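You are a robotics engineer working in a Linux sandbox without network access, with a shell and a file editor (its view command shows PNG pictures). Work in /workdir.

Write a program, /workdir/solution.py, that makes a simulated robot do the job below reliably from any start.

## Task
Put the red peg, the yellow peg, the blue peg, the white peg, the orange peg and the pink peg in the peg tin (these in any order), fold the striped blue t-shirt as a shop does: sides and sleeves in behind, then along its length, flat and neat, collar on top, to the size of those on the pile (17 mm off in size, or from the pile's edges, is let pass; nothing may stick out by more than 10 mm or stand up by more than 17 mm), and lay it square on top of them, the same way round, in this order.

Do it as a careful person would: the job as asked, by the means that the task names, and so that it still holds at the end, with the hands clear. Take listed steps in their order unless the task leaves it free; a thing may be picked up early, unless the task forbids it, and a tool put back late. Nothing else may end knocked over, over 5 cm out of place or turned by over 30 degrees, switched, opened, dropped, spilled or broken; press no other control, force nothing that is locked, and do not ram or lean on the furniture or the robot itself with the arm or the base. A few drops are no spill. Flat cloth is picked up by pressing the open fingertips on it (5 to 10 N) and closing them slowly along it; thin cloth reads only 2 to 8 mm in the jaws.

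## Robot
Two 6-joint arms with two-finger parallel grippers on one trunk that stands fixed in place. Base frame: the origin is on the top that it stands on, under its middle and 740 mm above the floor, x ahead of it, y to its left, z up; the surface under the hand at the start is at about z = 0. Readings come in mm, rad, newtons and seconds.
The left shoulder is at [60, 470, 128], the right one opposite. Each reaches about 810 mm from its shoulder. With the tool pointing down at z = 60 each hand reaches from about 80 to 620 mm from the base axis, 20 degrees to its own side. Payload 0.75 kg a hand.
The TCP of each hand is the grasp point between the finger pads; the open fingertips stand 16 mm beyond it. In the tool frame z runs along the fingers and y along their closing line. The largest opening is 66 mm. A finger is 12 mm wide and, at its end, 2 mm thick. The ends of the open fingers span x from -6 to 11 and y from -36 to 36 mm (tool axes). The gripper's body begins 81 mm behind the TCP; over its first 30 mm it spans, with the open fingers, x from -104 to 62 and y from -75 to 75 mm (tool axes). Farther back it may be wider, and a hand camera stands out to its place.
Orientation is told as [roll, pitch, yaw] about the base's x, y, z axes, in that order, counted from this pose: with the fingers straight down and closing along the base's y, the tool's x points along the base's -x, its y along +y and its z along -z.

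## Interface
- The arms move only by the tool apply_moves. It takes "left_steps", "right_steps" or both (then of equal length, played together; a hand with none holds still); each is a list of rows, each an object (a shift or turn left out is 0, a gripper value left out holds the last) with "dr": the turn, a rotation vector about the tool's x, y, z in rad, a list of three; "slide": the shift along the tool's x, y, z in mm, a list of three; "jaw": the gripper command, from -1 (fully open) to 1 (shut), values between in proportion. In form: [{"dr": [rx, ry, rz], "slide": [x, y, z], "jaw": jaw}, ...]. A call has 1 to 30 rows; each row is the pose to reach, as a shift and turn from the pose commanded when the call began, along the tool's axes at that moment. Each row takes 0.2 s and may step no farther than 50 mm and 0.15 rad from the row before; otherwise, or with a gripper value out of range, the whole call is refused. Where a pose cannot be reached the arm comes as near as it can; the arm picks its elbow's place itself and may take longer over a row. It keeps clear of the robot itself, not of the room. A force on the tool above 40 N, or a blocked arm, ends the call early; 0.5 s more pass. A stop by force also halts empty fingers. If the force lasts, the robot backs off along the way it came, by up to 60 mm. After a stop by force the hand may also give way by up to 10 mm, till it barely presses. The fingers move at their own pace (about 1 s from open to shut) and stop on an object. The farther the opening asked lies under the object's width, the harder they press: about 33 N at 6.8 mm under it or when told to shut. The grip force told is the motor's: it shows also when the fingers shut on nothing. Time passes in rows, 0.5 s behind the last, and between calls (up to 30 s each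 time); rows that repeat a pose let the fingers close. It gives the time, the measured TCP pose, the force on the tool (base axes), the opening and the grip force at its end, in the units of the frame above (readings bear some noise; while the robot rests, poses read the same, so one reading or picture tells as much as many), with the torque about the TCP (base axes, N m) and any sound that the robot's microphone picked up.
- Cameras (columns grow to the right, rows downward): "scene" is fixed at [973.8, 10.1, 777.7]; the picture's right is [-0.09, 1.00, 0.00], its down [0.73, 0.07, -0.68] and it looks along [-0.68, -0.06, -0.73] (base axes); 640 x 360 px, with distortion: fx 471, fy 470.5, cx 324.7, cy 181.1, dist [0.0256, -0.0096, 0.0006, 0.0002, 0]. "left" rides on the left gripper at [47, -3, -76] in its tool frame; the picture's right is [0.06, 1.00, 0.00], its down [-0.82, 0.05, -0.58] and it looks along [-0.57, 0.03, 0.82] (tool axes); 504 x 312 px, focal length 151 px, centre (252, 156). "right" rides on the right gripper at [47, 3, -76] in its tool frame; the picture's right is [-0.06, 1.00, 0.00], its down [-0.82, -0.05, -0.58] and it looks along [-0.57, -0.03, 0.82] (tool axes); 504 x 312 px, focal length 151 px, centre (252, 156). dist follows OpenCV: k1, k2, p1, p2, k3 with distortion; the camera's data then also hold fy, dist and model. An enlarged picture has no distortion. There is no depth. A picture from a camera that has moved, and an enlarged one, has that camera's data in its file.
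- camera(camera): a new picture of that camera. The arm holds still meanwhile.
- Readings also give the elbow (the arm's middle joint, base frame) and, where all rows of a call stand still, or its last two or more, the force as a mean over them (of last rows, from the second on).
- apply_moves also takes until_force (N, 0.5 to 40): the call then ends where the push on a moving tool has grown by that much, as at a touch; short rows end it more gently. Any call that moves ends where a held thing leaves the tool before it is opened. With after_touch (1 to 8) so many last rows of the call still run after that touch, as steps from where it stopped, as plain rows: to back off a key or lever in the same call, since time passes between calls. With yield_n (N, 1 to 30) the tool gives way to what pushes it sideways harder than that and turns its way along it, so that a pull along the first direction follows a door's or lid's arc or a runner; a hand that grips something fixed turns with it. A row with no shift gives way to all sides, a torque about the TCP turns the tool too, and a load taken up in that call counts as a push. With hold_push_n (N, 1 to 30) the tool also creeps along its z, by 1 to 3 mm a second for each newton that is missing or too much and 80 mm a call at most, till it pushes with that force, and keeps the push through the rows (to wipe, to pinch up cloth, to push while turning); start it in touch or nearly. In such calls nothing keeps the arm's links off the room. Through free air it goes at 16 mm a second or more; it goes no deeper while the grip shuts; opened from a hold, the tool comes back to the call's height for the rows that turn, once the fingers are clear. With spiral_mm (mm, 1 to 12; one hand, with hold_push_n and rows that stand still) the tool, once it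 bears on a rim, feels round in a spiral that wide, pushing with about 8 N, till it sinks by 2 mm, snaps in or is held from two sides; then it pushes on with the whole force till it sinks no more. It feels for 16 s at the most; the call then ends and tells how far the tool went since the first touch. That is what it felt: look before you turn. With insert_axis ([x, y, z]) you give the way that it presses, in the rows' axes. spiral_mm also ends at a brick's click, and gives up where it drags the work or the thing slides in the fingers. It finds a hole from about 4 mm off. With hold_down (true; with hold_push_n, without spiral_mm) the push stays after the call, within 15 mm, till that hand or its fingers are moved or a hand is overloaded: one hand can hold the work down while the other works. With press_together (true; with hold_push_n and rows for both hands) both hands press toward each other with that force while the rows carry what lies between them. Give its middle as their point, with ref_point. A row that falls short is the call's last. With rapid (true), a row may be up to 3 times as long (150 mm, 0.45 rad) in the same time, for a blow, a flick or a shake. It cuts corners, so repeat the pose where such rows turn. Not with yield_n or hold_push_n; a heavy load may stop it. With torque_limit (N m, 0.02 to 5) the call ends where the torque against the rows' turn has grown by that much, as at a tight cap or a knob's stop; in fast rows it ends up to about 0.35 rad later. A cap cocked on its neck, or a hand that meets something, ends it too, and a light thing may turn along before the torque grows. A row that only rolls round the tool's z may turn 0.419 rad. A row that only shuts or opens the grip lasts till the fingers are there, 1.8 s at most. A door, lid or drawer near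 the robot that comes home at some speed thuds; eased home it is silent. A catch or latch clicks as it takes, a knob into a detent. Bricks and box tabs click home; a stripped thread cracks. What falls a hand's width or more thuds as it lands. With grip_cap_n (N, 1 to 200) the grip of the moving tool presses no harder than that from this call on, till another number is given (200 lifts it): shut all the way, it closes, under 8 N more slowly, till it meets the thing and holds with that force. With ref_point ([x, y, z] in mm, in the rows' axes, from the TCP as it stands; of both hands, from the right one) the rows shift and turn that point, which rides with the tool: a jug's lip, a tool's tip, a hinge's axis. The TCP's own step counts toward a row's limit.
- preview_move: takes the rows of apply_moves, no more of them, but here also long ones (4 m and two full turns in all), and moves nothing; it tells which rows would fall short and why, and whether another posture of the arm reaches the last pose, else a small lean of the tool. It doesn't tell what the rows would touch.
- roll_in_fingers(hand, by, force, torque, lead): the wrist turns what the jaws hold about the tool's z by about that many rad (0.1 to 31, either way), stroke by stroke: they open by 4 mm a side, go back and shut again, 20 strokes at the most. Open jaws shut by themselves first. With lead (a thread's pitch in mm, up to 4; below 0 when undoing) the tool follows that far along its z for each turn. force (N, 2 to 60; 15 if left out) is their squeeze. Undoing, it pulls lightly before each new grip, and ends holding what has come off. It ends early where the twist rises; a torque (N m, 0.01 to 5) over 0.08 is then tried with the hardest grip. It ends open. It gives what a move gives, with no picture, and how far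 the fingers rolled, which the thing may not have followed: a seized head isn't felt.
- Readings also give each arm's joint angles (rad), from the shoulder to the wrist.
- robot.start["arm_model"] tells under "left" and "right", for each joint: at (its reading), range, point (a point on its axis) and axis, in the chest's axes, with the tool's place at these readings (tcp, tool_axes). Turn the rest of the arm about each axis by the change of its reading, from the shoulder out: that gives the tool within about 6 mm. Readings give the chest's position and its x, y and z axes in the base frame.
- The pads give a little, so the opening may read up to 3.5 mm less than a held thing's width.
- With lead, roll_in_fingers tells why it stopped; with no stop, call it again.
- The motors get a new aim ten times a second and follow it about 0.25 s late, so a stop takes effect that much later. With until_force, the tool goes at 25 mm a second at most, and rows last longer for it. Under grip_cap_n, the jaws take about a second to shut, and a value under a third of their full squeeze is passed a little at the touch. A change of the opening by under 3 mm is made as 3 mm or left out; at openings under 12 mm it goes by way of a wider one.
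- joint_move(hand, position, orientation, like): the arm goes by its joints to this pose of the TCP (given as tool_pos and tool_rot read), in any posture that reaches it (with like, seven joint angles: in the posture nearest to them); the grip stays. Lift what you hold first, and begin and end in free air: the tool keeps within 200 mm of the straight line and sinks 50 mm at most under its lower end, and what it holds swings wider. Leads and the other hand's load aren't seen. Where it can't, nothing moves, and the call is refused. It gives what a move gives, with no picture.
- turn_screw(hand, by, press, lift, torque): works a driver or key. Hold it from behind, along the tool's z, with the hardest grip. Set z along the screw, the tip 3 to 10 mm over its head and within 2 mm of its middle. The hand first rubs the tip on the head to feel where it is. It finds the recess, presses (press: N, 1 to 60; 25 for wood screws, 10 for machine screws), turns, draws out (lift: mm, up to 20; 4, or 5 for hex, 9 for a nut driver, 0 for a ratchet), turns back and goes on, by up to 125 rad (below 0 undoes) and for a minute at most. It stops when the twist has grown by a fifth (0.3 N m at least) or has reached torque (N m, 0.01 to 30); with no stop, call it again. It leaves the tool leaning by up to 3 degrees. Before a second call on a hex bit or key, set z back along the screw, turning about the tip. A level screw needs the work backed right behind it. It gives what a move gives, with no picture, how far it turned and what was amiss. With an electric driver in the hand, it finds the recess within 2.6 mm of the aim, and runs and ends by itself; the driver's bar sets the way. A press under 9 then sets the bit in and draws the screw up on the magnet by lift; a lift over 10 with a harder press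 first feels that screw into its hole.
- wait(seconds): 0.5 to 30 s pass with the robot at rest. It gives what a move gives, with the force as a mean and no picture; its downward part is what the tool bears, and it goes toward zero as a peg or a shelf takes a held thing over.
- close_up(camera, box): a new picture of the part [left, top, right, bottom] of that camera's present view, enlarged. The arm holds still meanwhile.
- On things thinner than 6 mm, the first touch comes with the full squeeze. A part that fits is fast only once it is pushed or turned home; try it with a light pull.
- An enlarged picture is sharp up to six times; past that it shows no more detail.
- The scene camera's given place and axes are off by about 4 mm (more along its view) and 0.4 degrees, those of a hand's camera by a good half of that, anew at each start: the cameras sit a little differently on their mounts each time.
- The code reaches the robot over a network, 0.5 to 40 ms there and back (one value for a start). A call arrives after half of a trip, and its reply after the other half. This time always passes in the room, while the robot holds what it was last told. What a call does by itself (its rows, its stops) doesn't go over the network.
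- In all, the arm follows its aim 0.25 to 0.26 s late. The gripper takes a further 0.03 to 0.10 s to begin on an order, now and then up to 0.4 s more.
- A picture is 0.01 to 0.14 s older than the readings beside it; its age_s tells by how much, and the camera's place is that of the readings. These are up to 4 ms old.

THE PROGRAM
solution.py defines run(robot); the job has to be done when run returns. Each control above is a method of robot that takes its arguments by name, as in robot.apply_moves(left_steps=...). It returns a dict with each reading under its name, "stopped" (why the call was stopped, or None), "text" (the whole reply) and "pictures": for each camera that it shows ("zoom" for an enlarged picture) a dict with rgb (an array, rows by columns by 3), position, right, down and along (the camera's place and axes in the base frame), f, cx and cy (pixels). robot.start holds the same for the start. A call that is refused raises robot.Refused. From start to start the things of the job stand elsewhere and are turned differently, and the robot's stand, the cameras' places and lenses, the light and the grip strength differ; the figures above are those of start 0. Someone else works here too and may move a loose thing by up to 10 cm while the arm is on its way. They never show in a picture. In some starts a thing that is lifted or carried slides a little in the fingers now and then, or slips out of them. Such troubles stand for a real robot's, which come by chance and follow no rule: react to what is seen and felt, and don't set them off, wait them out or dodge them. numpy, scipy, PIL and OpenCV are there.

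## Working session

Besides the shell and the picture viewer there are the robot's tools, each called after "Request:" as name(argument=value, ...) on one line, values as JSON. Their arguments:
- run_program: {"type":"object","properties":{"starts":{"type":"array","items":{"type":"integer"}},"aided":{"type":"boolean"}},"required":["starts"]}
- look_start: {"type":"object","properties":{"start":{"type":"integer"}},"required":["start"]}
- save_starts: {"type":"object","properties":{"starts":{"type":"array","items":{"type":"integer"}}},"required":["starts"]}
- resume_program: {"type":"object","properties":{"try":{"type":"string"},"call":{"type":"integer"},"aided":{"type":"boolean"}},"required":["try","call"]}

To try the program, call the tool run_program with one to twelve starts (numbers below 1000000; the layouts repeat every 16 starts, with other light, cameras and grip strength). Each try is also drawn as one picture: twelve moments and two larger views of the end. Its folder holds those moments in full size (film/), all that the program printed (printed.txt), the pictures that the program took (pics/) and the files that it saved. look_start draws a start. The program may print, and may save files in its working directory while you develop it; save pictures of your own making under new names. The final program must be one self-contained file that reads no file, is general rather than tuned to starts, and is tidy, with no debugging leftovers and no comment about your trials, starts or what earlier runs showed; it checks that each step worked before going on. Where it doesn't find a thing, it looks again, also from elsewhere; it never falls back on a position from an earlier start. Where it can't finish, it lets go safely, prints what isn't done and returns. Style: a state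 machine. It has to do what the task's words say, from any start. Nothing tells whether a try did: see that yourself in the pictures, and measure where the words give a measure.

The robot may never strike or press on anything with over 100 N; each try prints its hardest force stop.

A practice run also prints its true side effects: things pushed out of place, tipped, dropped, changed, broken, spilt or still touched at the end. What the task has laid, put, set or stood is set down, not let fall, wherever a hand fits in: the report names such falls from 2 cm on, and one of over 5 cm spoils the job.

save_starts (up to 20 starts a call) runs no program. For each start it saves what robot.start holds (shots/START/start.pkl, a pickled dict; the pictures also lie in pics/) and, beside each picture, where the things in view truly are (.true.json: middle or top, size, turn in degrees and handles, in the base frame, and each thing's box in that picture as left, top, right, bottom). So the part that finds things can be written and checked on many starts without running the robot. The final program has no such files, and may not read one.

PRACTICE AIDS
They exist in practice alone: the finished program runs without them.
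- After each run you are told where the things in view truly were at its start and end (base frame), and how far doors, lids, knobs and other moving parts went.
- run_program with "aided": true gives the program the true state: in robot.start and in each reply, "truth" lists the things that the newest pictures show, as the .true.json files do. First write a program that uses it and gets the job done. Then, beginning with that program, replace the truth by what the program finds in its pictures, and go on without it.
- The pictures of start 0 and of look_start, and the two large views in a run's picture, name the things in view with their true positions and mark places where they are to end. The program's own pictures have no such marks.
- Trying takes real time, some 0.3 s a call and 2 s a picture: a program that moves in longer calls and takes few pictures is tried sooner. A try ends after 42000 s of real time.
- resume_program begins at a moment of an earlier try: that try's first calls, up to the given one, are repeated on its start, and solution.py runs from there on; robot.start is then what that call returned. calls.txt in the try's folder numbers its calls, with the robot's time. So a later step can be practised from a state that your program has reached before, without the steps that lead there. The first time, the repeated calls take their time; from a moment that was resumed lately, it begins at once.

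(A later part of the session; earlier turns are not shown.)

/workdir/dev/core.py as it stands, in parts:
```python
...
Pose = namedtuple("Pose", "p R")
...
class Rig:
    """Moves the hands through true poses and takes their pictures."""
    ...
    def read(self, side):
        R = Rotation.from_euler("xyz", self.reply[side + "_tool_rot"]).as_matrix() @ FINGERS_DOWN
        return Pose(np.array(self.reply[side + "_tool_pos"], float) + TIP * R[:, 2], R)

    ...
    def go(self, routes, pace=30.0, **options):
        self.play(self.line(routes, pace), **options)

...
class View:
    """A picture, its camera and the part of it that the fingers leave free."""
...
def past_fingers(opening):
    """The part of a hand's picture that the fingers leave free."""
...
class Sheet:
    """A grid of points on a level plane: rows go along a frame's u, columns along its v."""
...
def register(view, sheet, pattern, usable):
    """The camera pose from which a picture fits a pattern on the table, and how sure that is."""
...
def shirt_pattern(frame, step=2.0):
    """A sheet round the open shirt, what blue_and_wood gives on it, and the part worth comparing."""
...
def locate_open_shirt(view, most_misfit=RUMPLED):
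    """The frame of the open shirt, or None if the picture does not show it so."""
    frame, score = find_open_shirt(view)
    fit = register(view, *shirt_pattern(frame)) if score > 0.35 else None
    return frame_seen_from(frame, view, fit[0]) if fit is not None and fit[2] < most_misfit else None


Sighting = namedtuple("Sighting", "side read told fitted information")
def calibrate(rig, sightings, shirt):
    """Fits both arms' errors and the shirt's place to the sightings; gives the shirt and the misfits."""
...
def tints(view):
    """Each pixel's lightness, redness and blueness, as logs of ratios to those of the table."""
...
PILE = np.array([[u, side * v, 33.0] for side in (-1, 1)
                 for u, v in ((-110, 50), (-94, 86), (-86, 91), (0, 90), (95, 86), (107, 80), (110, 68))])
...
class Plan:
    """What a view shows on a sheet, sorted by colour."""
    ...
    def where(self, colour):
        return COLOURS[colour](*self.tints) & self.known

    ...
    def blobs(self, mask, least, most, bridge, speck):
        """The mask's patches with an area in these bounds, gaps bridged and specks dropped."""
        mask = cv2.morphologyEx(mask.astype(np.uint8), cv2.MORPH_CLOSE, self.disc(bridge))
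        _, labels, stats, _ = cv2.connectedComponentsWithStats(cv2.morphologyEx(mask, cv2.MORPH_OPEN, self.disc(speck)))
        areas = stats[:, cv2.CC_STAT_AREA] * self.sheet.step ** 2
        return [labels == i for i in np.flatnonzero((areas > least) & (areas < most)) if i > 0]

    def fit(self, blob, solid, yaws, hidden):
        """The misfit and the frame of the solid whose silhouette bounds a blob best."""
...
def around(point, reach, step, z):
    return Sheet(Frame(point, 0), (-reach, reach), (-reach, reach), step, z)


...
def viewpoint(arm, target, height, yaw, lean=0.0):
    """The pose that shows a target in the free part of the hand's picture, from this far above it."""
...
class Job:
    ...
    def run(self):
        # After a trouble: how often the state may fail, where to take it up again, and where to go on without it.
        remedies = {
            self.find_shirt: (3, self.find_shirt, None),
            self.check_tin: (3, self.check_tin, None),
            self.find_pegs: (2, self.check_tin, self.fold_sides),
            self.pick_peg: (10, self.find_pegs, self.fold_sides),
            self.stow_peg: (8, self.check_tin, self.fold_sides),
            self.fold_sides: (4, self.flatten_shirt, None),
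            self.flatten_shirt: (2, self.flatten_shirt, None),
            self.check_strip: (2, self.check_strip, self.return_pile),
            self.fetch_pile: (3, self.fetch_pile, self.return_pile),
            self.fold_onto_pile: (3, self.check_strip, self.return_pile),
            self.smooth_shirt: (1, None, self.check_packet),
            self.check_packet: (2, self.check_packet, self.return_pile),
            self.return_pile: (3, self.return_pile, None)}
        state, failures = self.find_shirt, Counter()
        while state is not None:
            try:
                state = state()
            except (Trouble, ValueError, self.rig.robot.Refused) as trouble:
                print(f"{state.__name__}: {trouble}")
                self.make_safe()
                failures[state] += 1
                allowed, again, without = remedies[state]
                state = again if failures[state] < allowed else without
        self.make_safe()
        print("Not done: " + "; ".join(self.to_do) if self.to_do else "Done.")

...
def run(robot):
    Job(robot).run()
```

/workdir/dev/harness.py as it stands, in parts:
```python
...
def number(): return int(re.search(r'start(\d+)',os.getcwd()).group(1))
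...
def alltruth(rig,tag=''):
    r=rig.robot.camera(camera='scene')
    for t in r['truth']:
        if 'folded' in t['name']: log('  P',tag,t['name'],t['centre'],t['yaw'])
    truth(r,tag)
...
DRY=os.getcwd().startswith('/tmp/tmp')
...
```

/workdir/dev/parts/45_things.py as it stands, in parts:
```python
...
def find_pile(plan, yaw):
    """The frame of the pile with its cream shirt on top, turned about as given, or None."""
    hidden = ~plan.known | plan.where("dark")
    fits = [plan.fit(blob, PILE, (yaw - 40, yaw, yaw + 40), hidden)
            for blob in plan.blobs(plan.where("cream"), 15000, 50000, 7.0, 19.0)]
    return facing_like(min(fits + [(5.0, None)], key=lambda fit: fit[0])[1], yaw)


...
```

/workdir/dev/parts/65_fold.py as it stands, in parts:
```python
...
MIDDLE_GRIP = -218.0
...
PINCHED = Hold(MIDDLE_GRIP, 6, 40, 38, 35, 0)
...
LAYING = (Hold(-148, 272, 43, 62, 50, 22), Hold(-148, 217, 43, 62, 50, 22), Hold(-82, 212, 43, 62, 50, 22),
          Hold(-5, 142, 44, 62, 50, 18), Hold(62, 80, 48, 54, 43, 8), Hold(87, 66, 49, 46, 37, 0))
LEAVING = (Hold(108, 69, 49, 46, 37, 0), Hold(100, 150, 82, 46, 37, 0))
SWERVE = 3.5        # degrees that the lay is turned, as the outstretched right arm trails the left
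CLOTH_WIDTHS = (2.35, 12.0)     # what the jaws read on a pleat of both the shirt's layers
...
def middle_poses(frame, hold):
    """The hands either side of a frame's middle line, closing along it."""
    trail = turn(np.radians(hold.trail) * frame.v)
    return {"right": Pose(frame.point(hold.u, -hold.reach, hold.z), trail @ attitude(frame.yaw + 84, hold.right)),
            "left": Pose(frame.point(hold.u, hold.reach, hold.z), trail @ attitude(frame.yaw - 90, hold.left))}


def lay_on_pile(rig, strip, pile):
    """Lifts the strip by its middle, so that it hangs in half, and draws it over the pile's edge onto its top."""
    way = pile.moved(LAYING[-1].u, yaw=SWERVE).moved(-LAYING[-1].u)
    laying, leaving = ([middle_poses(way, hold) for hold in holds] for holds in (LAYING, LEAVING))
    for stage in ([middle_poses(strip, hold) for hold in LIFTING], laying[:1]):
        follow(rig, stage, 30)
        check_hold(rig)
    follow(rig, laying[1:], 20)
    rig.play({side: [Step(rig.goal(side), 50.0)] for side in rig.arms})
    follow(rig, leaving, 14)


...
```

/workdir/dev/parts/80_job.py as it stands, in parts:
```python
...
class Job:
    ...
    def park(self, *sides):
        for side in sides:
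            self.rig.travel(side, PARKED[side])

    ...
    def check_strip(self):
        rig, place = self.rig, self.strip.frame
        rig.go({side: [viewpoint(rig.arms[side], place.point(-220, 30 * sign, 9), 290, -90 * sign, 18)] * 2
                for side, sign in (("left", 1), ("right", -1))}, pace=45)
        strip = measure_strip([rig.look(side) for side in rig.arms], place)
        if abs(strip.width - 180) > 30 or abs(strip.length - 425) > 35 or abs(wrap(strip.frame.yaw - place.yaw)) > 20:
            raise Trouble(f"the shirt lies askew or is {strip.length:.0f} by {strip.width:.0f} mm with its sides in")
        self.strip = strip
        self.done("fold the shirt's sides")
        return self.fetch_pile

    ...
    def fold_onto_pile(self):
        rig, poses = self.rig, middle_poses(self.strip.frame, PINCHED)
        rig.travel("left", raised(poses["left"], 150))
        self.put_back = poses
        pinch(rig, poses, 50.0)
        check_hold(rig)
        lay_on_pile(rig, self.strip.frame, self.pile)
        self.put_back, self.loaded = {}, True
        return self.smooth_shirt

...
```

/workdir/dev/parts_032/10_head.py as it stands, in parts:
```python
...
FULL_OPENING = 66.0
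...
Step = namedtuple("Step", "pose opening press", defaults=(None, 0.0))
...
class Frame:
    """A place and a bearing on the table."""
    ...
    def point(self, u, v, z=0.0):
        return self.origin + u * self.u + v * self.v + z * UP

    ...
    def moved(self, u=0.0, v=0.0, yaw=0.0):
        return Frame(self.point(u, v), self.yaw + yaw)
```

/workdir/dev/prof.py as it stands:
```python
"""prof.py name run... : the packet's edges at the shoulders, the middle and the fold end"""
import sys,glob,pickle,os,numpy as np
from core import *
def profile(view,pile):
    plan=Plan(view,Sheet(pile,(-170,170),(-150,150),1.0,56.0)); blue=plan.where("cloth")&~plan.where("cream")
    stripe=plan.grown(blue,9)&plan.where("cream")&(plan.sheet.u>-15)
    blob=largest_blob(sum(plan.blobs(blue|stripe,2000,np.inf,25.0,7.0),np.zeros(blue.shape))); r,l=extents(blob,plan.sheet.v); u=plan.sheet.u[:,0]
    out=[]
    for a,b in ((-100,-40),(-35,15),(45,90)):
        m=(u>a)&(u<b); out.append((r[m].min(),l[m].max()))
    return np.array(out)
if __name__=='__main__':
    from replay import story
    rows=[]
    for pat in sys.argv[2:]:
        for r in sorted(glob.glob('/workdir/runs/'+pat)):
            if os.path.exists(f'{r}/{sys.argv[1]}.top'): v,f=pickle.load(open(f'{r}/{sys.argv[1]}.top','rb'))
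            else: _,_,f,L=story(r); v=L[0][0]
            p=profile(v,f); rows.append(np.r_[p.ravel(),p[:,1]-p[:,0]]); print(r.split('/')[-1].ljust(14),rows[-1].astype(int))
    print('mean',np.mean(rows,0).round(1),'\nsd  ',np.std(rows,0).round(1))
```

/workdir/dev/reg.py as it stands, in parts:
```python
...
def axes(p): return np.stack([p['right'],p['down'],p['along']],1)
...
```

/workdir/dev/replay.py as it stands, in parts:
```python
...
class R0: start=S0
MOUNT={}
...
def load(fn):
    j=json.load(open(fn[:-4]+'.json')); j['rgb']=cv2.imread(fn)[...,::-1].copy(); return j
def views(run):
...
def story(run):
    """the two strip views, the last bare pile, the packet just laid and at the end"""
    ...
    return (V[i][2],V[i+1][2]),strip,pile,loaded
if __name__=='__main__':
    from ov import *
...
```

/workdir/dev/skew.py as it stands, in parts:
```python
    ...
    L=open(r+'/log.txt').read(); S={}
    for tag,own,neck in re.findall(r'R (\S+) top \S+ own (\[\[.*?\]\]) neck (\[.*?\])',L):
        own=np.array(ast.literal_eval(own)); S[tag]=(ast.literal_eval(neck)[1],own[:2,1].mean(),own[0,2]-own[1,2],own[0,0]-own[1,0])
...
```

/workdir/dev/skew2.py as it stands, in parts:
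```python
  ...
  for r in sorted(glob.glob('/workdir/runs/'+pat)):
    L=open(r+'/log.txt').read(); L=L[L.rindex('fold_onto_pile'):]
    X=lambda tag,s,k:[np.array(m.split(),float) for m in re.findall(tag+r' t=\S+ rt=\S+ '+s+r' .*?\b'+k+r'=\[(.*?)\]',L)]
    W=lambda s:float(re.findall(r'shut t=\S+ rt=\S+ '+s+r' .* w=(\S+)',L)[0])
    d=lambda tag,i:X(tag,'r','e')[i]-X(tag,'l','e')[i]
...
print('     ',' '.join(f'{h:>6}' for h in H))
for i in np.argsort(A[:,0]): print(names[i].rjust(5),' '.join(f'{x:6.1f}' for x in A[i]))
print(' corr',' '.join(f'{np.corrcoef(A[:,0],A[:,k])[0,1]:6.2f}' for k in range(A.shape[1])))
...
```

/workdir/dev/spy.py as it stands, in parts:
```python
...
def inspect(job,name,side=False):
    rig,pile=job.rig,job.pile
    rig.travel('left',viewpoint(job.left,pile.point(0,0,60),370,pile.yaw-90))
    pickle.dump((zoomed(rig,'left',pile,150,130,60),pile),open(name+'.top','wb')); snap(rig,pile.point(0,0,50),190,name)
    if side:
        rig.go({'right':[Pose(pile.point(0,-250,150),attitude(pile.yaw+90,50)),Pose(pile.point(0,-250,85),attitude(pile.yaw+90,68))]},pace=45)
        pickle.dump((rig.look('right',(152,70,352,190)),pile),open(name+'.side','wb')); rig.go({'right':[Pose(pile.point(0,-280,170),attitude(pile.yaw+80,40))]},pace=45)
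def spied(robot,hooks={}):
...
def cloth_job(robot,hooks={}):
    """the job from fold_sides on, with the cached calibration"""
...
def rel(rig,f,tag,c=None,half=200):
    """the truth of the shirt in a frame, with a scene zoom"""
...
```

View /workdir/dev/m2.png

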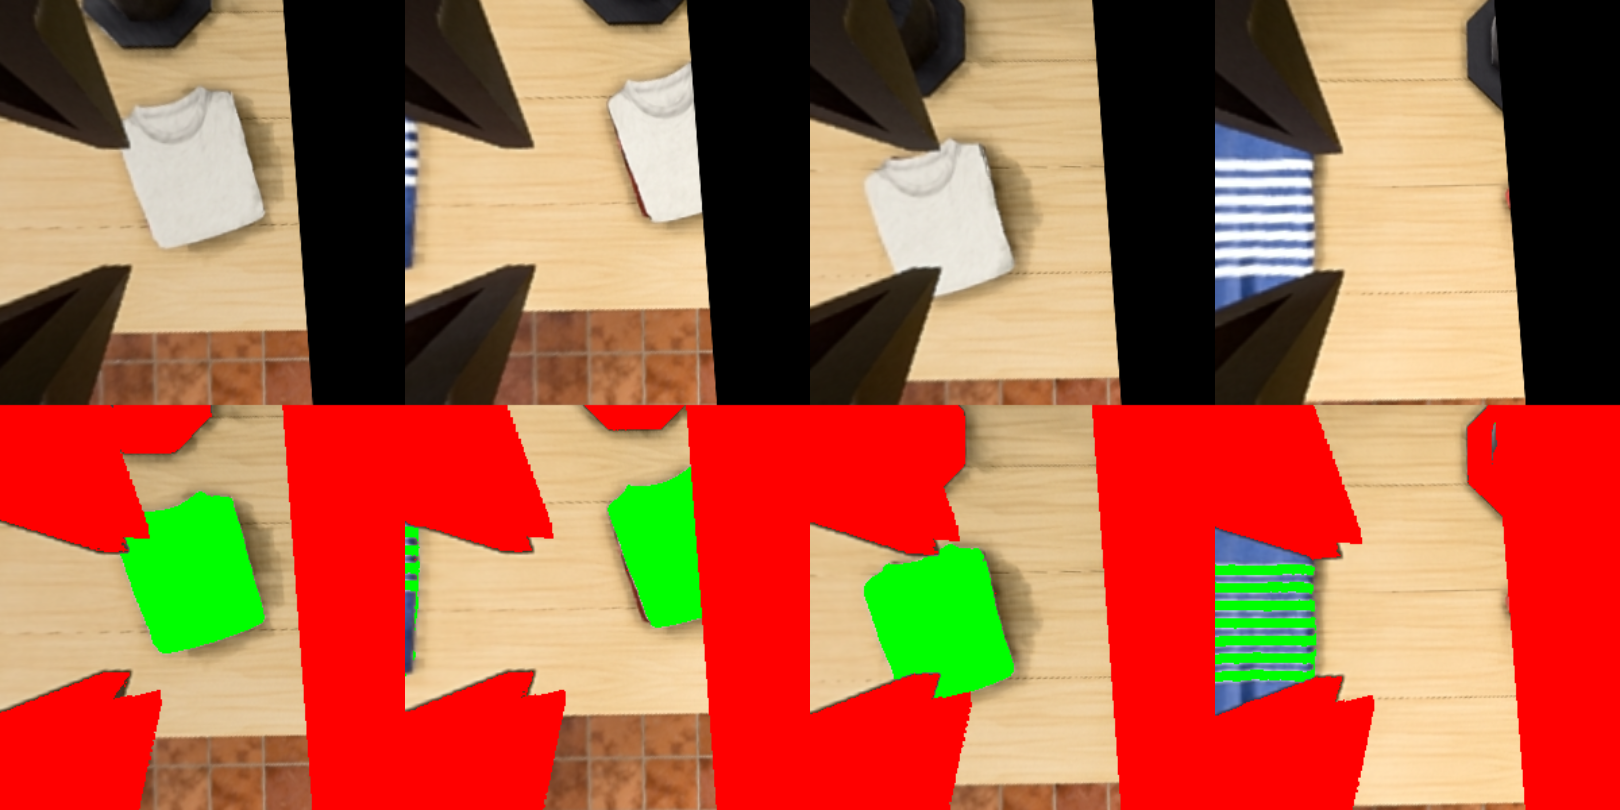

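```bash
cd /workdir/dev; R="034_start200? 034_start2010 034_start2011 034_start2013 034_start2014 034_start2015"; set -f; python3 replay.py $R; python3 prof.py x $R
```

```text
2004 strip 421.0 165.0 over [ 2.5 -3.5 -7.5 -4.5]
2005 strip 417.0 173.0 over [ 2.5 -3.5 -6.5 -4.5]
2006 strip 423.0 172.0 over [ 1.5 -5.5 -5.5 -2.5]
2007 strip 425.0 178.0 over [ 3.5 -3.5 -5.5 -0.5]
2008 strip 421.0 172.0 over [ 7.5 -1.5  3.5  4.5]
2009 strip 427.0 174.0 over [ 0.5 -1.5  3.5 -3.5]
2010 strip 422.5 171.0 over [ 3.5  0.5  2.5 -3.5]
2011 strip 420.5 178.0 over [ 4.5 -4.5 -0.5 -4.5]
2013 strip 424.0 173.0 over [-0.5 -1.5 -1.5 -1.5]
2014 strip 420.5 170.0 over [ 1.5 -6.5  5.5 -4.5]
2015 strip 423.0 172.0 over [ 7.5 -3.5 -6.5  6.5]
034_start2004  [-81  90 -85  90 -86  87 171 175 173]
034_start2005  [-87  90 -88  90 -88  90 177 178 178]
034_start2006  [-83  90 -84  91 -89  92 173 175 181]
034_start2007  [-85  94 -87  92 -88  94 179 179 182]
034_start2008  [-98  99 -97  93 -90  92 197 190 182]
034_start2009  [-98  87 -92  88 -88  91 185 180 179]
034_start2010  [-97  84 -94  88 -88  91 181 182 179]
034_start2011  [-91  88 -94  87 -94  90 179 181 184]
034_start2013  [-93  89 -92  91 -87  93 182 183 180]
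034_start2014  [-100   84  -96   90  -90   90  184  186  180]
034_start2015  [-87 101 -85  98 -87  92 188 183 179]
mean [-90.9  90.5 -90.4  90.7 -88.6  91.1 181.5 181.1 179.7] 
sd   [6.4 5.2 4.5 2.9 2.1 1.8 6.9 4.3 2.7]
```

View /workdir/dev/m.png

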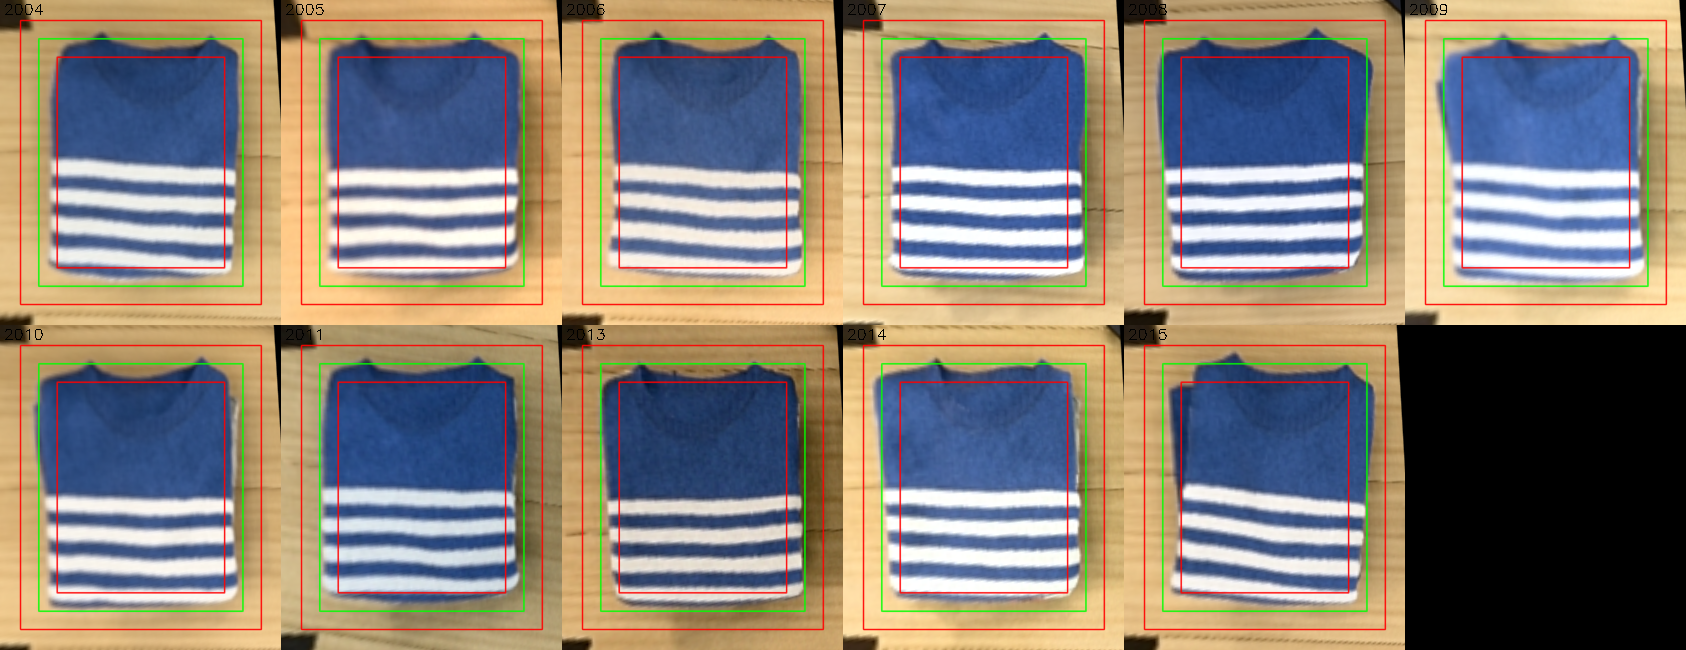

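View /workdir/dev/m1.png

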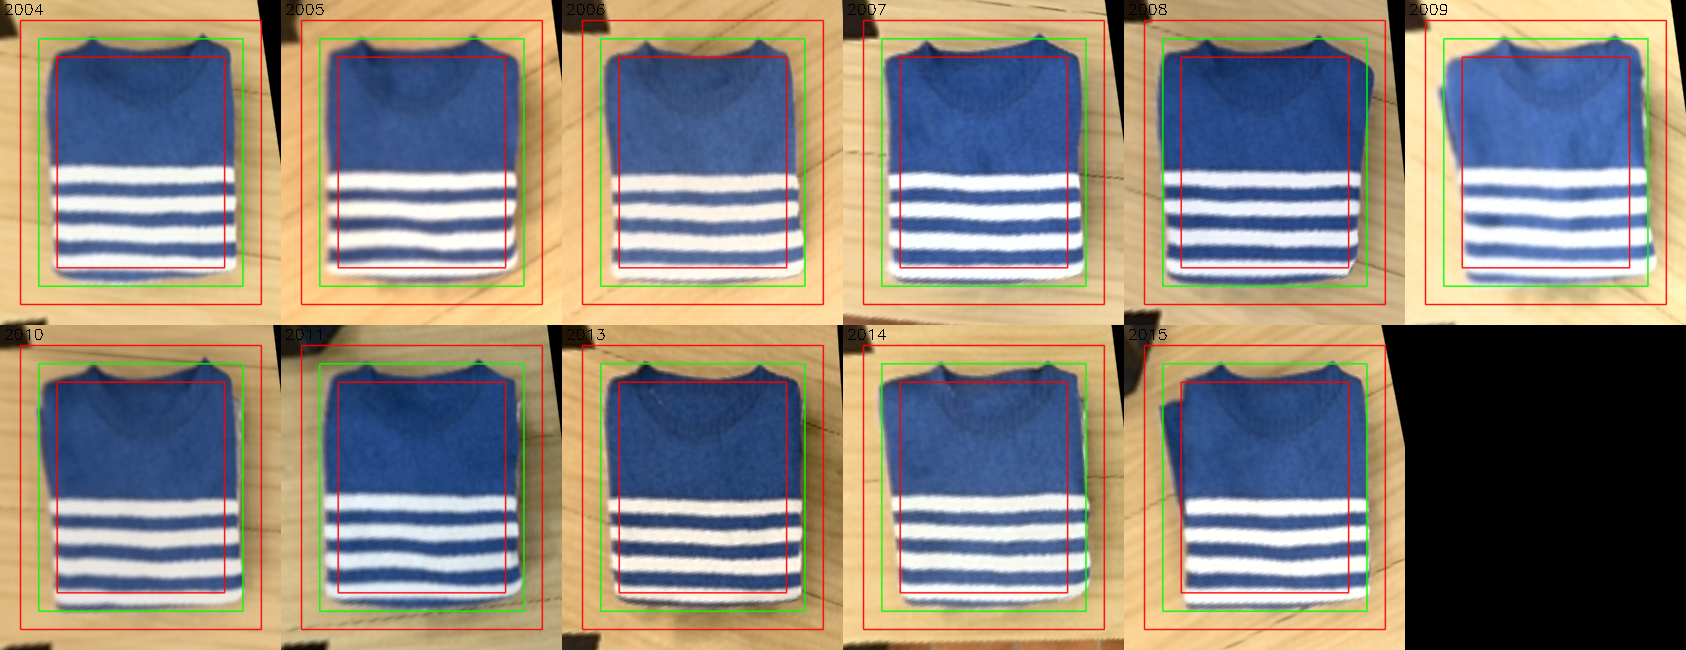

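View /workdir/dev/m0.png

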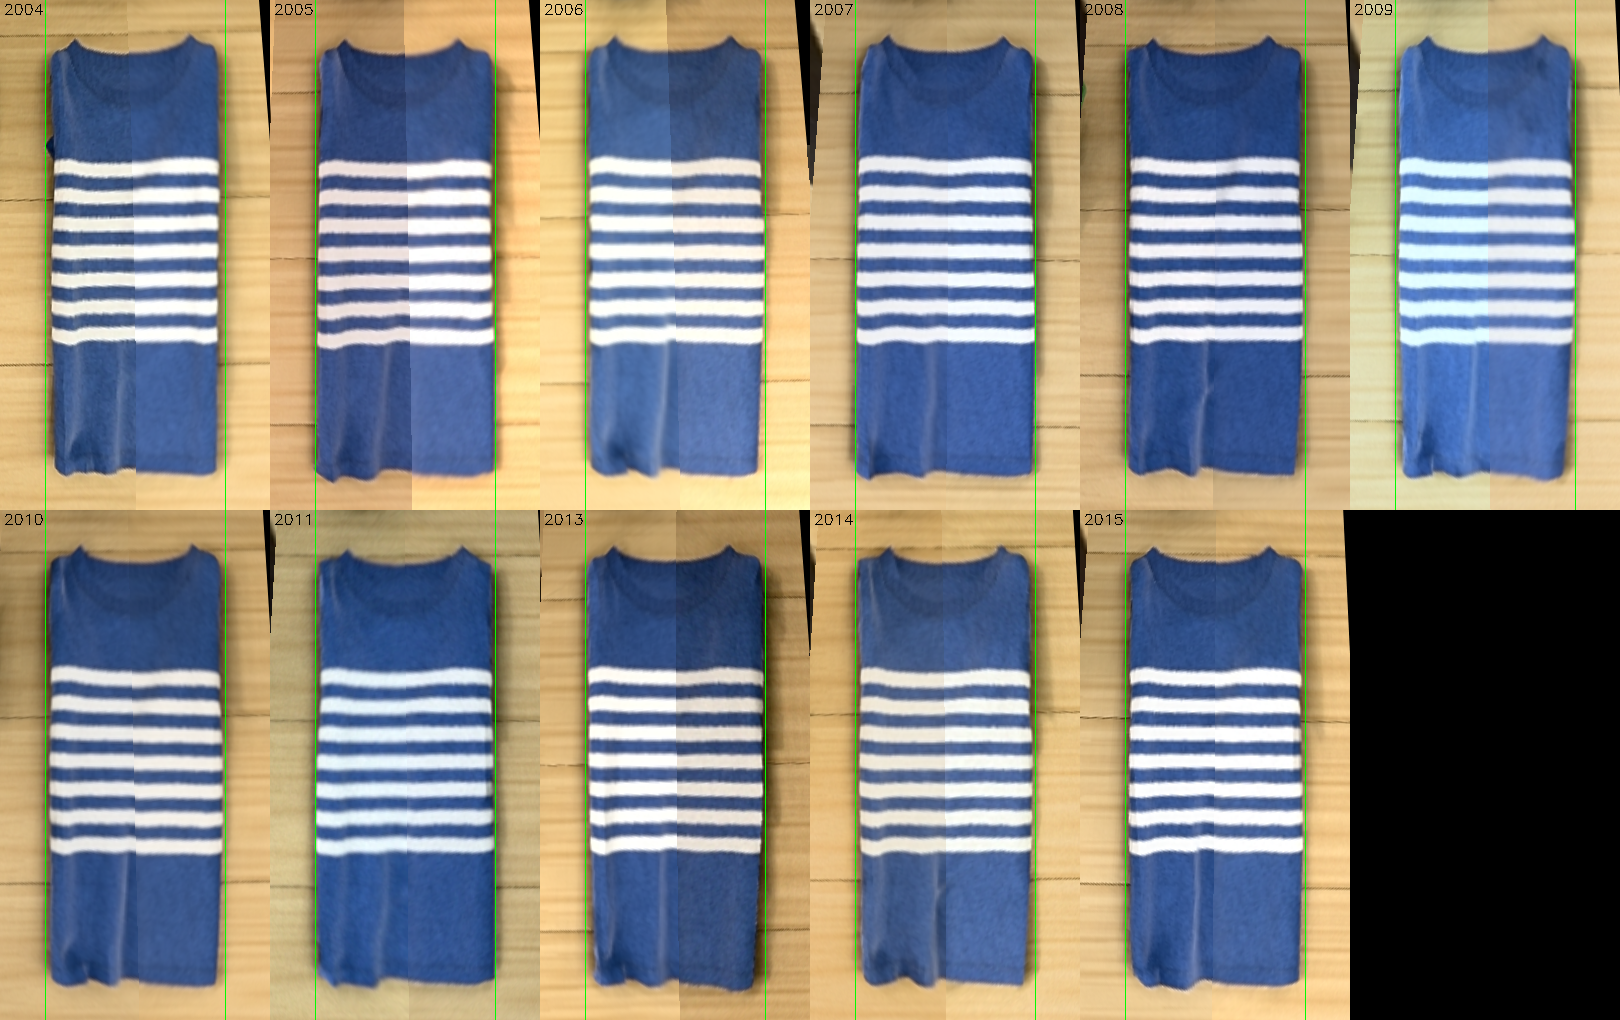

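```bash
cd /workdir/dev; cat > pilefit.py <<'E'
import sys,glob,re,pickle
from replay import *
def look(v):
    g=v.axes@np.array([0,-.55,1.]); t=v.position+g*(40-v.position[2])/g[2]
    plan=Plan(v,around(t,300,2.,33.)); hidden=~plan.known|plan.where('dark')
    return [(int(b.sum()*4/1000),round(plan.fit(b,PILE,(-40,0,40),hidden)[0],1)) for b in plan.blobs(plan.where('cream'),15000,50000,7.,19.)]
def one(r):
    shirt,V=views(r); i=max(k for k in range(len(V)-1) if V[k][1]=='left' and V[k+1][1]=='right' and int(V[k+1][0][:3])==int(V[k][0][:3])+1)
    return r.split('/')[-1],[look(v) for n,s,v in V[i+2:i+6]],round(V[i+2][2].focal[0])
from multiprocessing import Pool
for x in Pool(4).map(one,sorted(glob.glob('/workdir/runs/034_*')+glob.glob('/workdir/runs/027_*'))): print(*x)
E
python3 pilefit.py; grep -o '"name": "folded cream[^}]*' ../shots/{12,0,7}/pics/*.true.json | cut -c1-260; cat ../runs/034_start2015/printed.txt
```

```text
027_start1008 [[(36, 1.8)], [(37, 1.1)], [(37, 1.5)], []] 151
027_start1009 [[(36, 2.9)], [(37, 1.4)], [(38, 1.0)], [(37, 1.4)]] 151
027_start1010 [[(37, 1.4)], [(37, 1.1)], [(37, 1.5)], [(37, 1.1)]] 151
027_start1012 [[(36, 2.6)], [(36, 2.1)], [(37, 1.4)], [(36, 1.6)]] 151
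027_start1014 [[(37, 1.6)], [(37, 1.3)], [(37, 1.6)], [(37, 1.1)]] 151
027_start1016 [[(36, 2.3)], [(36, 1.9)], [(37, 1.2)], [(36, 2.1)]] 151
027_start1017 [[(37, 1.4)], [(37, 1.2)], [(37, 1.7)], [(37, 1.0)]] 151
027_start1018 [[(37, 1.5)], [(37, 1.3)], [(37, 1.5)], []] 151
027_start1019 [[(37, 1.1)], [(37, 1.2)], [(37, 1.2)], [(37, 1.7)]] 151
027_start1021 [[(37, 1.8)], [(37, 1.2)], [(37, 2.0)], [(37, 1.6)]] 151
027_start1022 [[(38, 0.9)], [(38, 0.8)], [(38, 0.8)], [(38, 1.1)]] 151
027_start1023 [[(37, 1.5)], [(37, 1.5)], [(37, 1.5)], [(37, 1.3)]] 151
034_start2004 [[(36, 1.8)], [(37, 1.3)], [(38, 0.7)], [(37, 1.2)]] 151
034_start2005 [[(37, 1.1)], [(37, 0.9)], [(37, 1.5)], [(37, 1.0)]] 151
034_start2006 [[(37, 1.3)], [(37, 1.8)], [(37, 1.6)], [(37, 1.9)]] 151
034_start2007 [[(28, 7.9)], [(37, 1.1)], [(37, 1.0)], [(37, 1.2)]] 151
034_start2008 [[(36, 1.6)], [(37, 1.4)], [(38, 1.0)], [(37, 1.5)]] 151
034_start2009 [[(37, 1.0)], [(37, 1.1)], [(37, 1.7)], [(38, 1.9)]] 151
034_start2010 [[(37, 1.1)], [(38, 1.2)], [(37, 1.1)], []] 151
034_start2011 [[(37, 1.4)], [(37, 0.9)], [(38, 1.3)], [(38, 1.5)]] 151
034_start2012 [[(34, 5.5)], [(22, 13.3)], [(34, 3.7)], []] 151
034_start2013 [[(36, 2.3)], [(36, 2.5)], [(37, 1.3)], [(37, 1.4)]] 151
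034_start2014 [[(37, 1.0)], [(37, 0.9)], [(37, 0.8)], [(37, 1.5)]] 151
034_start2015 [[(37, 1.6)], [(37, 1.8)], [(37, 1.3)], [(37, 1.4)]] 151
../shots/12/pics/000_left.true.json:"name": "folded cream t-shirt", "centre": [354.0, 540.0, 31.0], "size": [189.0, 229.0, 21.0], "yaw": 106.0, "tilt": 0, "foot_top_z": [21.0, 42.0], "box": [220, 0, 334, 128]
../shots/12/pics/000_right.true.json:"name": "folded cream t-shirt", "centre": [354.0, 540.0, 31.0], "size": [189.0, 229.0, 21.0], "yaw": 106.0, "tilt": 0, "foot_top_z": [21.0, 42.0]
../shots/12/pics/000_scene.true.json:"name": "folded cream t-shirt", "centre": [354.0, 540.0, 31.0], "size": [189.0, 229.0, 21.0], "yaw": 106.0, "tilt": 0, "foot_top_z": [21.0, 42.0], "box": [513, 236, 638, 324]
pick_peg: the blue peg was not caught
Done.
```

```bash
cd /workdir/dev; cat > slant.py <<'E'
"""slant.py run... : how much longer the top half is on the left hand's side than on the right's (per 80 mm)"""
import sys,glob,re,pickle,os,ast,numpy as np
from core import *
from replay import story
def slant(v,f):
    plan=Plan(v,Sheet(f,(-30,150),(-66,66),.5,58.)); u=plan.sheet.u[:,0]; vv=plan.sheet.v[0]
    white=plan.where('cream')&(plan.tints[0]>-.25); cloth=plan.tints[2]>.12
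    first=u[np.argmax(cv2.blur(white.astype(np.float32),(3,5))>.6,0)]
    last=u[len(u)-1-np.argmax(cv2.blur(cloth.astype(np.float32),(3,5))[::-1]>.6,0)]
    a,b=np.polyfit(vv,first,1),np.polyfit(vv,last,1)
    return 80*a[0],80*b[0],80*(b[0]-a[0]),b[1]-a[1]
if __name__=='__main__':
  rows=[]
  for pat in sys.argv[1:]:
    for r in sorted(glob.glob('/workdir/runs/'+pat)):
        fn=[x for x in (r+'/p3.top',r+'/p0.top') if os.path.exists(x)]; ex=''
        if fn:
            v,f=pickle.load(open(fn[0],'rb')); L=open(r+'/log.txt').read(); L=L[L.rindex('fold_onto_pile'):]; S={}
            for tag,own,neck in re.findall(r'R (\S+) top \S+ own (\[\[.*?\]\]) neck (\[.*?\])',L): S[tag]=np.array(ast.literal_eval(own))[:2,1].mean()-ast.literal_eval(neck)[1]
            X=lambda s:[float(m.split()[0]) for m in re.findall(r'shut t=\S+ rt=\S+ '+s+r' .*?\be=\[(.*?)\]',L)]
            ex=f"hem-neck {S.get('p3',S['p0'])-S['s0']:6.1f}"+(f" read l-r {X('l')[0]-X('r')[0]:5.1f}" if X('l') else '')
        else:
            _,_,f,L=story(r)
            if not L: continue
            v=L[0][0]
        rows.append(slant(v,f)); print(r.split('/')[-1].ljust(14),' '.join(f'{x:6.1f}' for x in rows[-1]),ex)
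  print('mean          ',np.mean(rows,0).round(1),np.std(rows,0).round(1))
E
set -f; python3 slant.py 032_start1008 032_start1009 032_start1021 032_start1022 032_start1023 032_start12; python3 slant.py 033_*; python3 slant.py 034_start200? 034_start2010 034_start2011 034_start2013 034_start2014 034_start2015
```

```text
032_start1008    12.4    6.6   -5.8  101.3 hem-neck   20.5
032_start1009     5.0   -0.7   -5.8   95.2 hem-neck    7.0
032_start1021     5.7    5.4   -0.4   94.9 hem-neck   21.0
032_start1022     5.3    2.2   -3.1   97.7 hem-neck   -6.0
032_start1023     5.7    4.0   -1.7   96.7 hem-neck   12.5
032_start12      10.7    5.5   -5.2   98.5 hem-neck  -19.5
mean           [ 7.5  3.8 -3.7 97.4] [2.9 2.5 2.1 2.2]
033_start1008     3.5    2.4   -1.0   97.9 hem-neck   -9.0 read l-r  -3.3
033_start1009     1.8   -0.9   -2.7   99.9 hem-neck   -2.0 read l-r  -1.6
033_start1010     5.6    3.3   -2.3  104.1 hem-neck  -22.5 read l-r   0.5
033_start1012     2.5   -1.6   -4.0  102.5 hem-neck    5.5 read l-r  -1.1
033_start1016     6.4   -0.6   -7.0   98.6 hem-neck  -14.0 read l-r   1.6
033_start1018     5.9    2.6   -3.3  101.8 hem-neck  -10.5 read l-r  -1.8
033_start1019    -3.0   -2.0    1.0  104.3 hem-neck  -14.0 read l-r  -0.4
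033_start1021     2.6    0.9   -1.7   96.9 hem-neck   -5.0 read l-r  -1.8
033_start1022    -3.4   -4.4   -1.0  100.2 hem-neck   -5.0 read l-r  -1.5
033_start1023     2.1    0.0   -2.0   96.4 hem-neck   12.0 read l-r   0.6
033_start12       1.1   -0.6   -1.7   96.3 hem-neck   12.0 read l-r   3.0
033_start3        3.0    1.6   -1.4   99.2 hem-neck  -10.5 read l-r  -2.0
mean           [ 2.3  0.1 -2.3 99.8] [3.  2.1 1.9 2.7]
034_start2004     5.6   -0.4   -6.0  105.7 
034_start2005     0.2   -0.0   -0.2  100.1 
034_start2006     5.2    2.9   -2.3   99.5 
034_start2007     3.2   -0.1   -3.2  101.4 
034_start2008    -2.2   -4.7   -2.6  104.2 
034_start2009     4.5   -0.4   -4.9  105.3 
034_start2010     1.3   -3.7   -4.9  100.8 
034_start2011     2.4   -1.4   -3.8  103.3 
034_start2013    -1.1   -3.2   -2.1   97.8 
034_start2014     0.7   -1.4   -2.1  101.3 
034_start2015     9.8    3.9   -5.9  101.8 
mean           [  2.7  -0.8  -3.5 101.9] [3.3 2.5 1.7 2.4]
```

```bash
cd /workdir/dev; cat > calchk.py <<'E'
import sys,glob
from replay import *
np.set_printoptions(precision=1,suppress=True,linewidth=220)
def one(run):
    pics=sorted(glob.glob(run+'/pics/*.png'))[3:]; rig=Rig(R0); shirt=locate_open_shirt(View(load(pics[0]))); pat=shirt_pattern(shirt); S=[]; M=[]
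    for p in pics[1:]:
        s=p.split('_')[-1][:-4]
        if s not in MOUNT: break
        v=View(load(p),past_fingers(66)); R=v.axes@MOUNT[s][1].T; read=Pose(v.position-R@MOUNT[s][0],R); fit=register(v,*pat); M.append(fit and round(fit[2],2))
        if fit is not None and fit[2]<.3: S.append(Sighting(s,read,v,fit[0],fit[1]))
    f,m=calibrate(rig,S,shirt)
    return f"{run.split('start')[1]} {f.origin[:2]} {f.yaw:.1f} n={len(S)} mis {np.array(m).max():.1f} "+' '.join(f"{s[0]} {np.degrees(a.offsets)} {a.shift} {a.mount[:3]}" for s,a in rig.arms.items())
from multiprocessing import Pool
print('\n'.join(Pool(4).map(one,sorted(glob.glob('/workdir/runs/'+sys.argv[1])))))
E
python3 calchk.py '034_*'
```

```text
2004 [563.3 200.7] -0.0 n=12 mis 4.5 l [-0.1 -0.4  0.3  1.   1.5  0.3] [-0.1 -0.1 -0.3] [ 1.9  0.1 -0.1] r [ 1.   0.1  0.2 -3.   1.4 -4.9] [-0.2 -0.3 -0.8] [ 3.2 -1.2  0.3]
2005 [619.3 148.2] -0.8 n=12 mis 4.7 l [-0.4 -0.4  0.1  1.  -0.9 -3.9] [-1.1  0.6 -1.8] [ 3.  -2.   1.7] r [-0.8 -0.1 -0.3  1.4  1.  -4.4] [ 0.7 -0.7 -1.7] [ 0.4 -0.4  0.9]
2006 [580.1 139.9] -1.2 n=12 mis 1.3 l [-0.1 -0.2  0.2  1.1 -2.6 -2.4] [-0.1 -0.  -1.8] [-0.9  0.3  1.4] r [ 0.4 -0.  -0.1 -1.8 -1.8 -2.6] [ 0.1  0.5 -0.9] [4.  1.4 0.3]
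2007 [616.2  98.6] -0.1 n=12 mis 7.4 l [ 0.6 -0.6  0.3 -2.6 -0.5  0.3] [-1.5  1.7 -1.8] [ 0.  -1.1  1.3] r [-0.8 -0.4 -0.3  2.   0.8  0.9] [-1.1 -2.  -2.7] [-1.1  1.   2.3]
2008 [568.5 200.7] 0.1 n=12 mis 3.5 l [-0.4 -0.4  0.3  1.5 -0.4 -0.6] [-0.5 -1.1 -0.8] [ 0.8  1.7 -0.1] r [ 1.   0.4 -0.1 -4.1  0.3 -0.2] [-0.1  1.7 -1.4] [1.2 1.1 1.3]
2009 [599.4 139.4] 0.6 n=12 mis 5.2 l [ 1.2 -0.4  0.2 -2.7  0.8  2. ] [-0.4  0.7 -1.7] [1.1 1.3 2.3] r [ 0.8  0.  -0.1 -2.5  0.9 -1.4] [-0.6 -0.3 -1.6] [ 1.1 -1.8  1.2]
2010 [566.2 202.7] 0.2 n=12 mis 2.3 l [ 1.1 -0.6  0.6 -2.4 -0.5 -1.1] [-1.1  2.1 -2. ] [1.1 0.8 2.7] r [-0.4 -0.2 -0.   1.6  0.3  0.1] [-0.2 -1.2 -0.9] [ 1.2 -1.4  0.2]
2011 [570.5 196.7] -0.4 n=12 mis 3.4 l [ 1.1 -0.6  0.2 -4.3 -0.9  1.1] [-0.1  2.2 -0.5] [ 2.1  1.7 -0.5] r [-0.5  0.1  0.1  0.2  0.5 -2. ] [-0.1 -2.1 -2.2] [-0.2 -1.6  1.5]
2012 [566.4 111.3] 0.7 n=12 mis 2.4 l [ 0.1 -0.3  0.7  3.6  1.8 -1.2] [ 0.5  1.2 -0.9] [1.2 1.5 1.5] r [-0.4 -0.  -0.2  4.3 -1.8 -1.5] [-0.6 -1.  -2.6] [-1.4  0.2  2.2]
2013 [640.5 148.7] 0.9 n=12 mis 5.0 l [-1.  -0.3  0.3  3.4 -0.7  0.7] [-1.1 -0.4 -1.7] [2.6 1.1 1.2] r [-0.8 -0.2 -0.7  2.5  0.5 -0.9] [-0.6 -0.9 -1.5] [-0.3 -1.7  0.4]
2014 [563.9 200.7] 0.4 n=12 mis 4.4 l [ 0.6 -0.3  0.2 -1.1  1.8  3.4] [ 2.1 -0.2 -0.6] [1.6 1.1 0.2] r [ 0.9  0.1  0.1 -1.9 -0.7 -1.1] [-0.6 -1.1 -1.9] [-0.9 -2.   1.1]
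2015 [571.7 148.2] -0.3 n=12 mis 1.7 l [-0.3 -0.4  0.3  1.2 -1.4 -0.6] [-0.1 -0.5 -1.5] [0.8 1.5 0.8] r [ 0.6 -0.1 -0.4 -2.3 -0.2 -2.6] [-0.3  0.1 -1.3] [-0.7 -0.8  0.9]
```

```bash
cd /workdir/dev; python3 - <<'E'
def sub(fn,a,b):
    s=open(fn).read(); assert s.count(a)==1,(fn,a,s.count(a)); open(fn,'w').write(s.replace(a,b))
f='parts/65_fold.py'
sub(f,'SWERVE = 3.5        # degrees that the lay is turned, as the outstretched right arm trails the left',
 '# Degrees by which the pair of hands is turned, as the two arms trail their commands differently.\nPINCH_TURN, LAY_TURN = -1.9, 2.5')
sub(f,'way = pile.moved(LAYING[-1].u, yaw=SWERVE).moved(-LAYING[-1].u)','way = pile.turned_at(LAYING[-1].u, LAY_TURN)')
sub('parts/10_head.py','''        return Frame(self.point(u, v), self.yaw + yaw)
''','''        return Frame(self.point(u, v), self.yaw + yaw)

    def turned_at(self, u, yaw):
        return self.moved(u, yaw=yaw).moved(-u)
''')
f='parts/80_job.py'
sub(f,'''        rig, poses = self.rig, middle_poses(self.strip.frame, PINCHED)
''','''        rig, strip = self.rig, self.strip.frame.turned_at(MIDDLE_GRIP, PINCH_TURN)
        poses = middle_poses(strip, PINCHED)
''')
sub(f,'lay_on_pile(rig, self.strip.frame, self.pile)','lay_on_pile(rig, strip, self.pile)')
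sub(f,'''        rig.go({side: [viewpoint(rig.arms[side], place.point(-220, 30 * sign, 9), 290, -90 * sign, 18)] * 2
                for side, sign in (("left", 1), ("right", -1))}, pace=45)
''','''        poses = {side: viewpoint(rig.arms[side], place.point(-220, 30 * sign, 9), 290, -90 * sign, 18)
                 for side, sign in (("left", 1), ("right", -1))}
        rig.go({side: [Step(pose, FULL_OPENING), pose] for side, pose in poses.items()}, pace=45)
''')
sub('parts/45_things.py','min(fits + [(5.0, None)]','min(fits + [(8.0, None)]')
E
python3 build.py; cat > ../solution.py <<'E'
import sys; sys.path.insert(0,'/workdir/dev')
from spy import *
@guarded
def run(robot):
    def strip(job):
        rel(job.rig,job.strip.frame,'s0',job.strip.frame.point(-220,0,20),260)
    def see(job):
        if os.path.exists('p3.top'): return
        job.park('right'); inspect(job,'p3',True); rel(job.rig,job.pile,'p3'); alltruth(job.rig,'laid')
        if number()!=2012: raise SystemExit
    hooks={'fold_onto_pile':strip,'check_packet':see}
    job=cloth_job(robot,hooks) if DRY else spied(robot,hooks)
    try: job.run()
    except SystemExit: pass
E
timeout 550 python3 dry.py 2012 2015 2>&1 | tail; awk '$4!="apply_moves"' ../runs/034_start2015/calls.txt | tail -48 | tr '\n' ';'
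```

```text
Done.
2012 ok 63 calls 125 s 11 pics /tmp/tmpml17rtmz_start2012
2015 ok 53 calls 102 s 10 pics /tmp/tmpw9ql6882_start2015
117 142.0 s camera;123 153.6 s joint_move;125 154.8 s camera;131 163.1 s camera;137 174.7 s joint_move;138 174.7 s camera;139 176.9 s joint_move;140 179.0 s joint_move;141 179.0 s camera;142 182.1 s joint_move;143 184.2 s joint_move;156 210.1 s camera;157 210.1 s camera;158 212.2 s joint_move;159 212.2 s camera;160 213.4 s joint_move;161 213.4 s camera;162 217.4 s joint_move;164 223.3 s joint_move;165 223.3 s camera;166 225.4 s joint_move;168 232.6 s joint_move;169 232.6 s camera;170 234.8 s joint_move;172 243.1 s joint_move;173 243.1 s camera;174 245.5 s joint_move;190 285.9 s joint_move;191 287.5 s joint_move;192 287.5 s camera;193 288.3 s joint_move;194 289.0 s joint_move;195 289.0 s camera;196 292.7 s joint_move;199 305.2 s joint_move;200 305.2 s camera;201 309.9 s joint_move;203 318.1 s joint_move;204 318.1 s camera;205 322.5 s joint_move;207 330.4 s joint_move;208 330.4 s camera;209 333.6 s joint_move;211 340.1 s joint_move;212 340.1 s camera;213 344.5 s joint_move;215 352.5 s joint_move;216 352.5 s camera;
```

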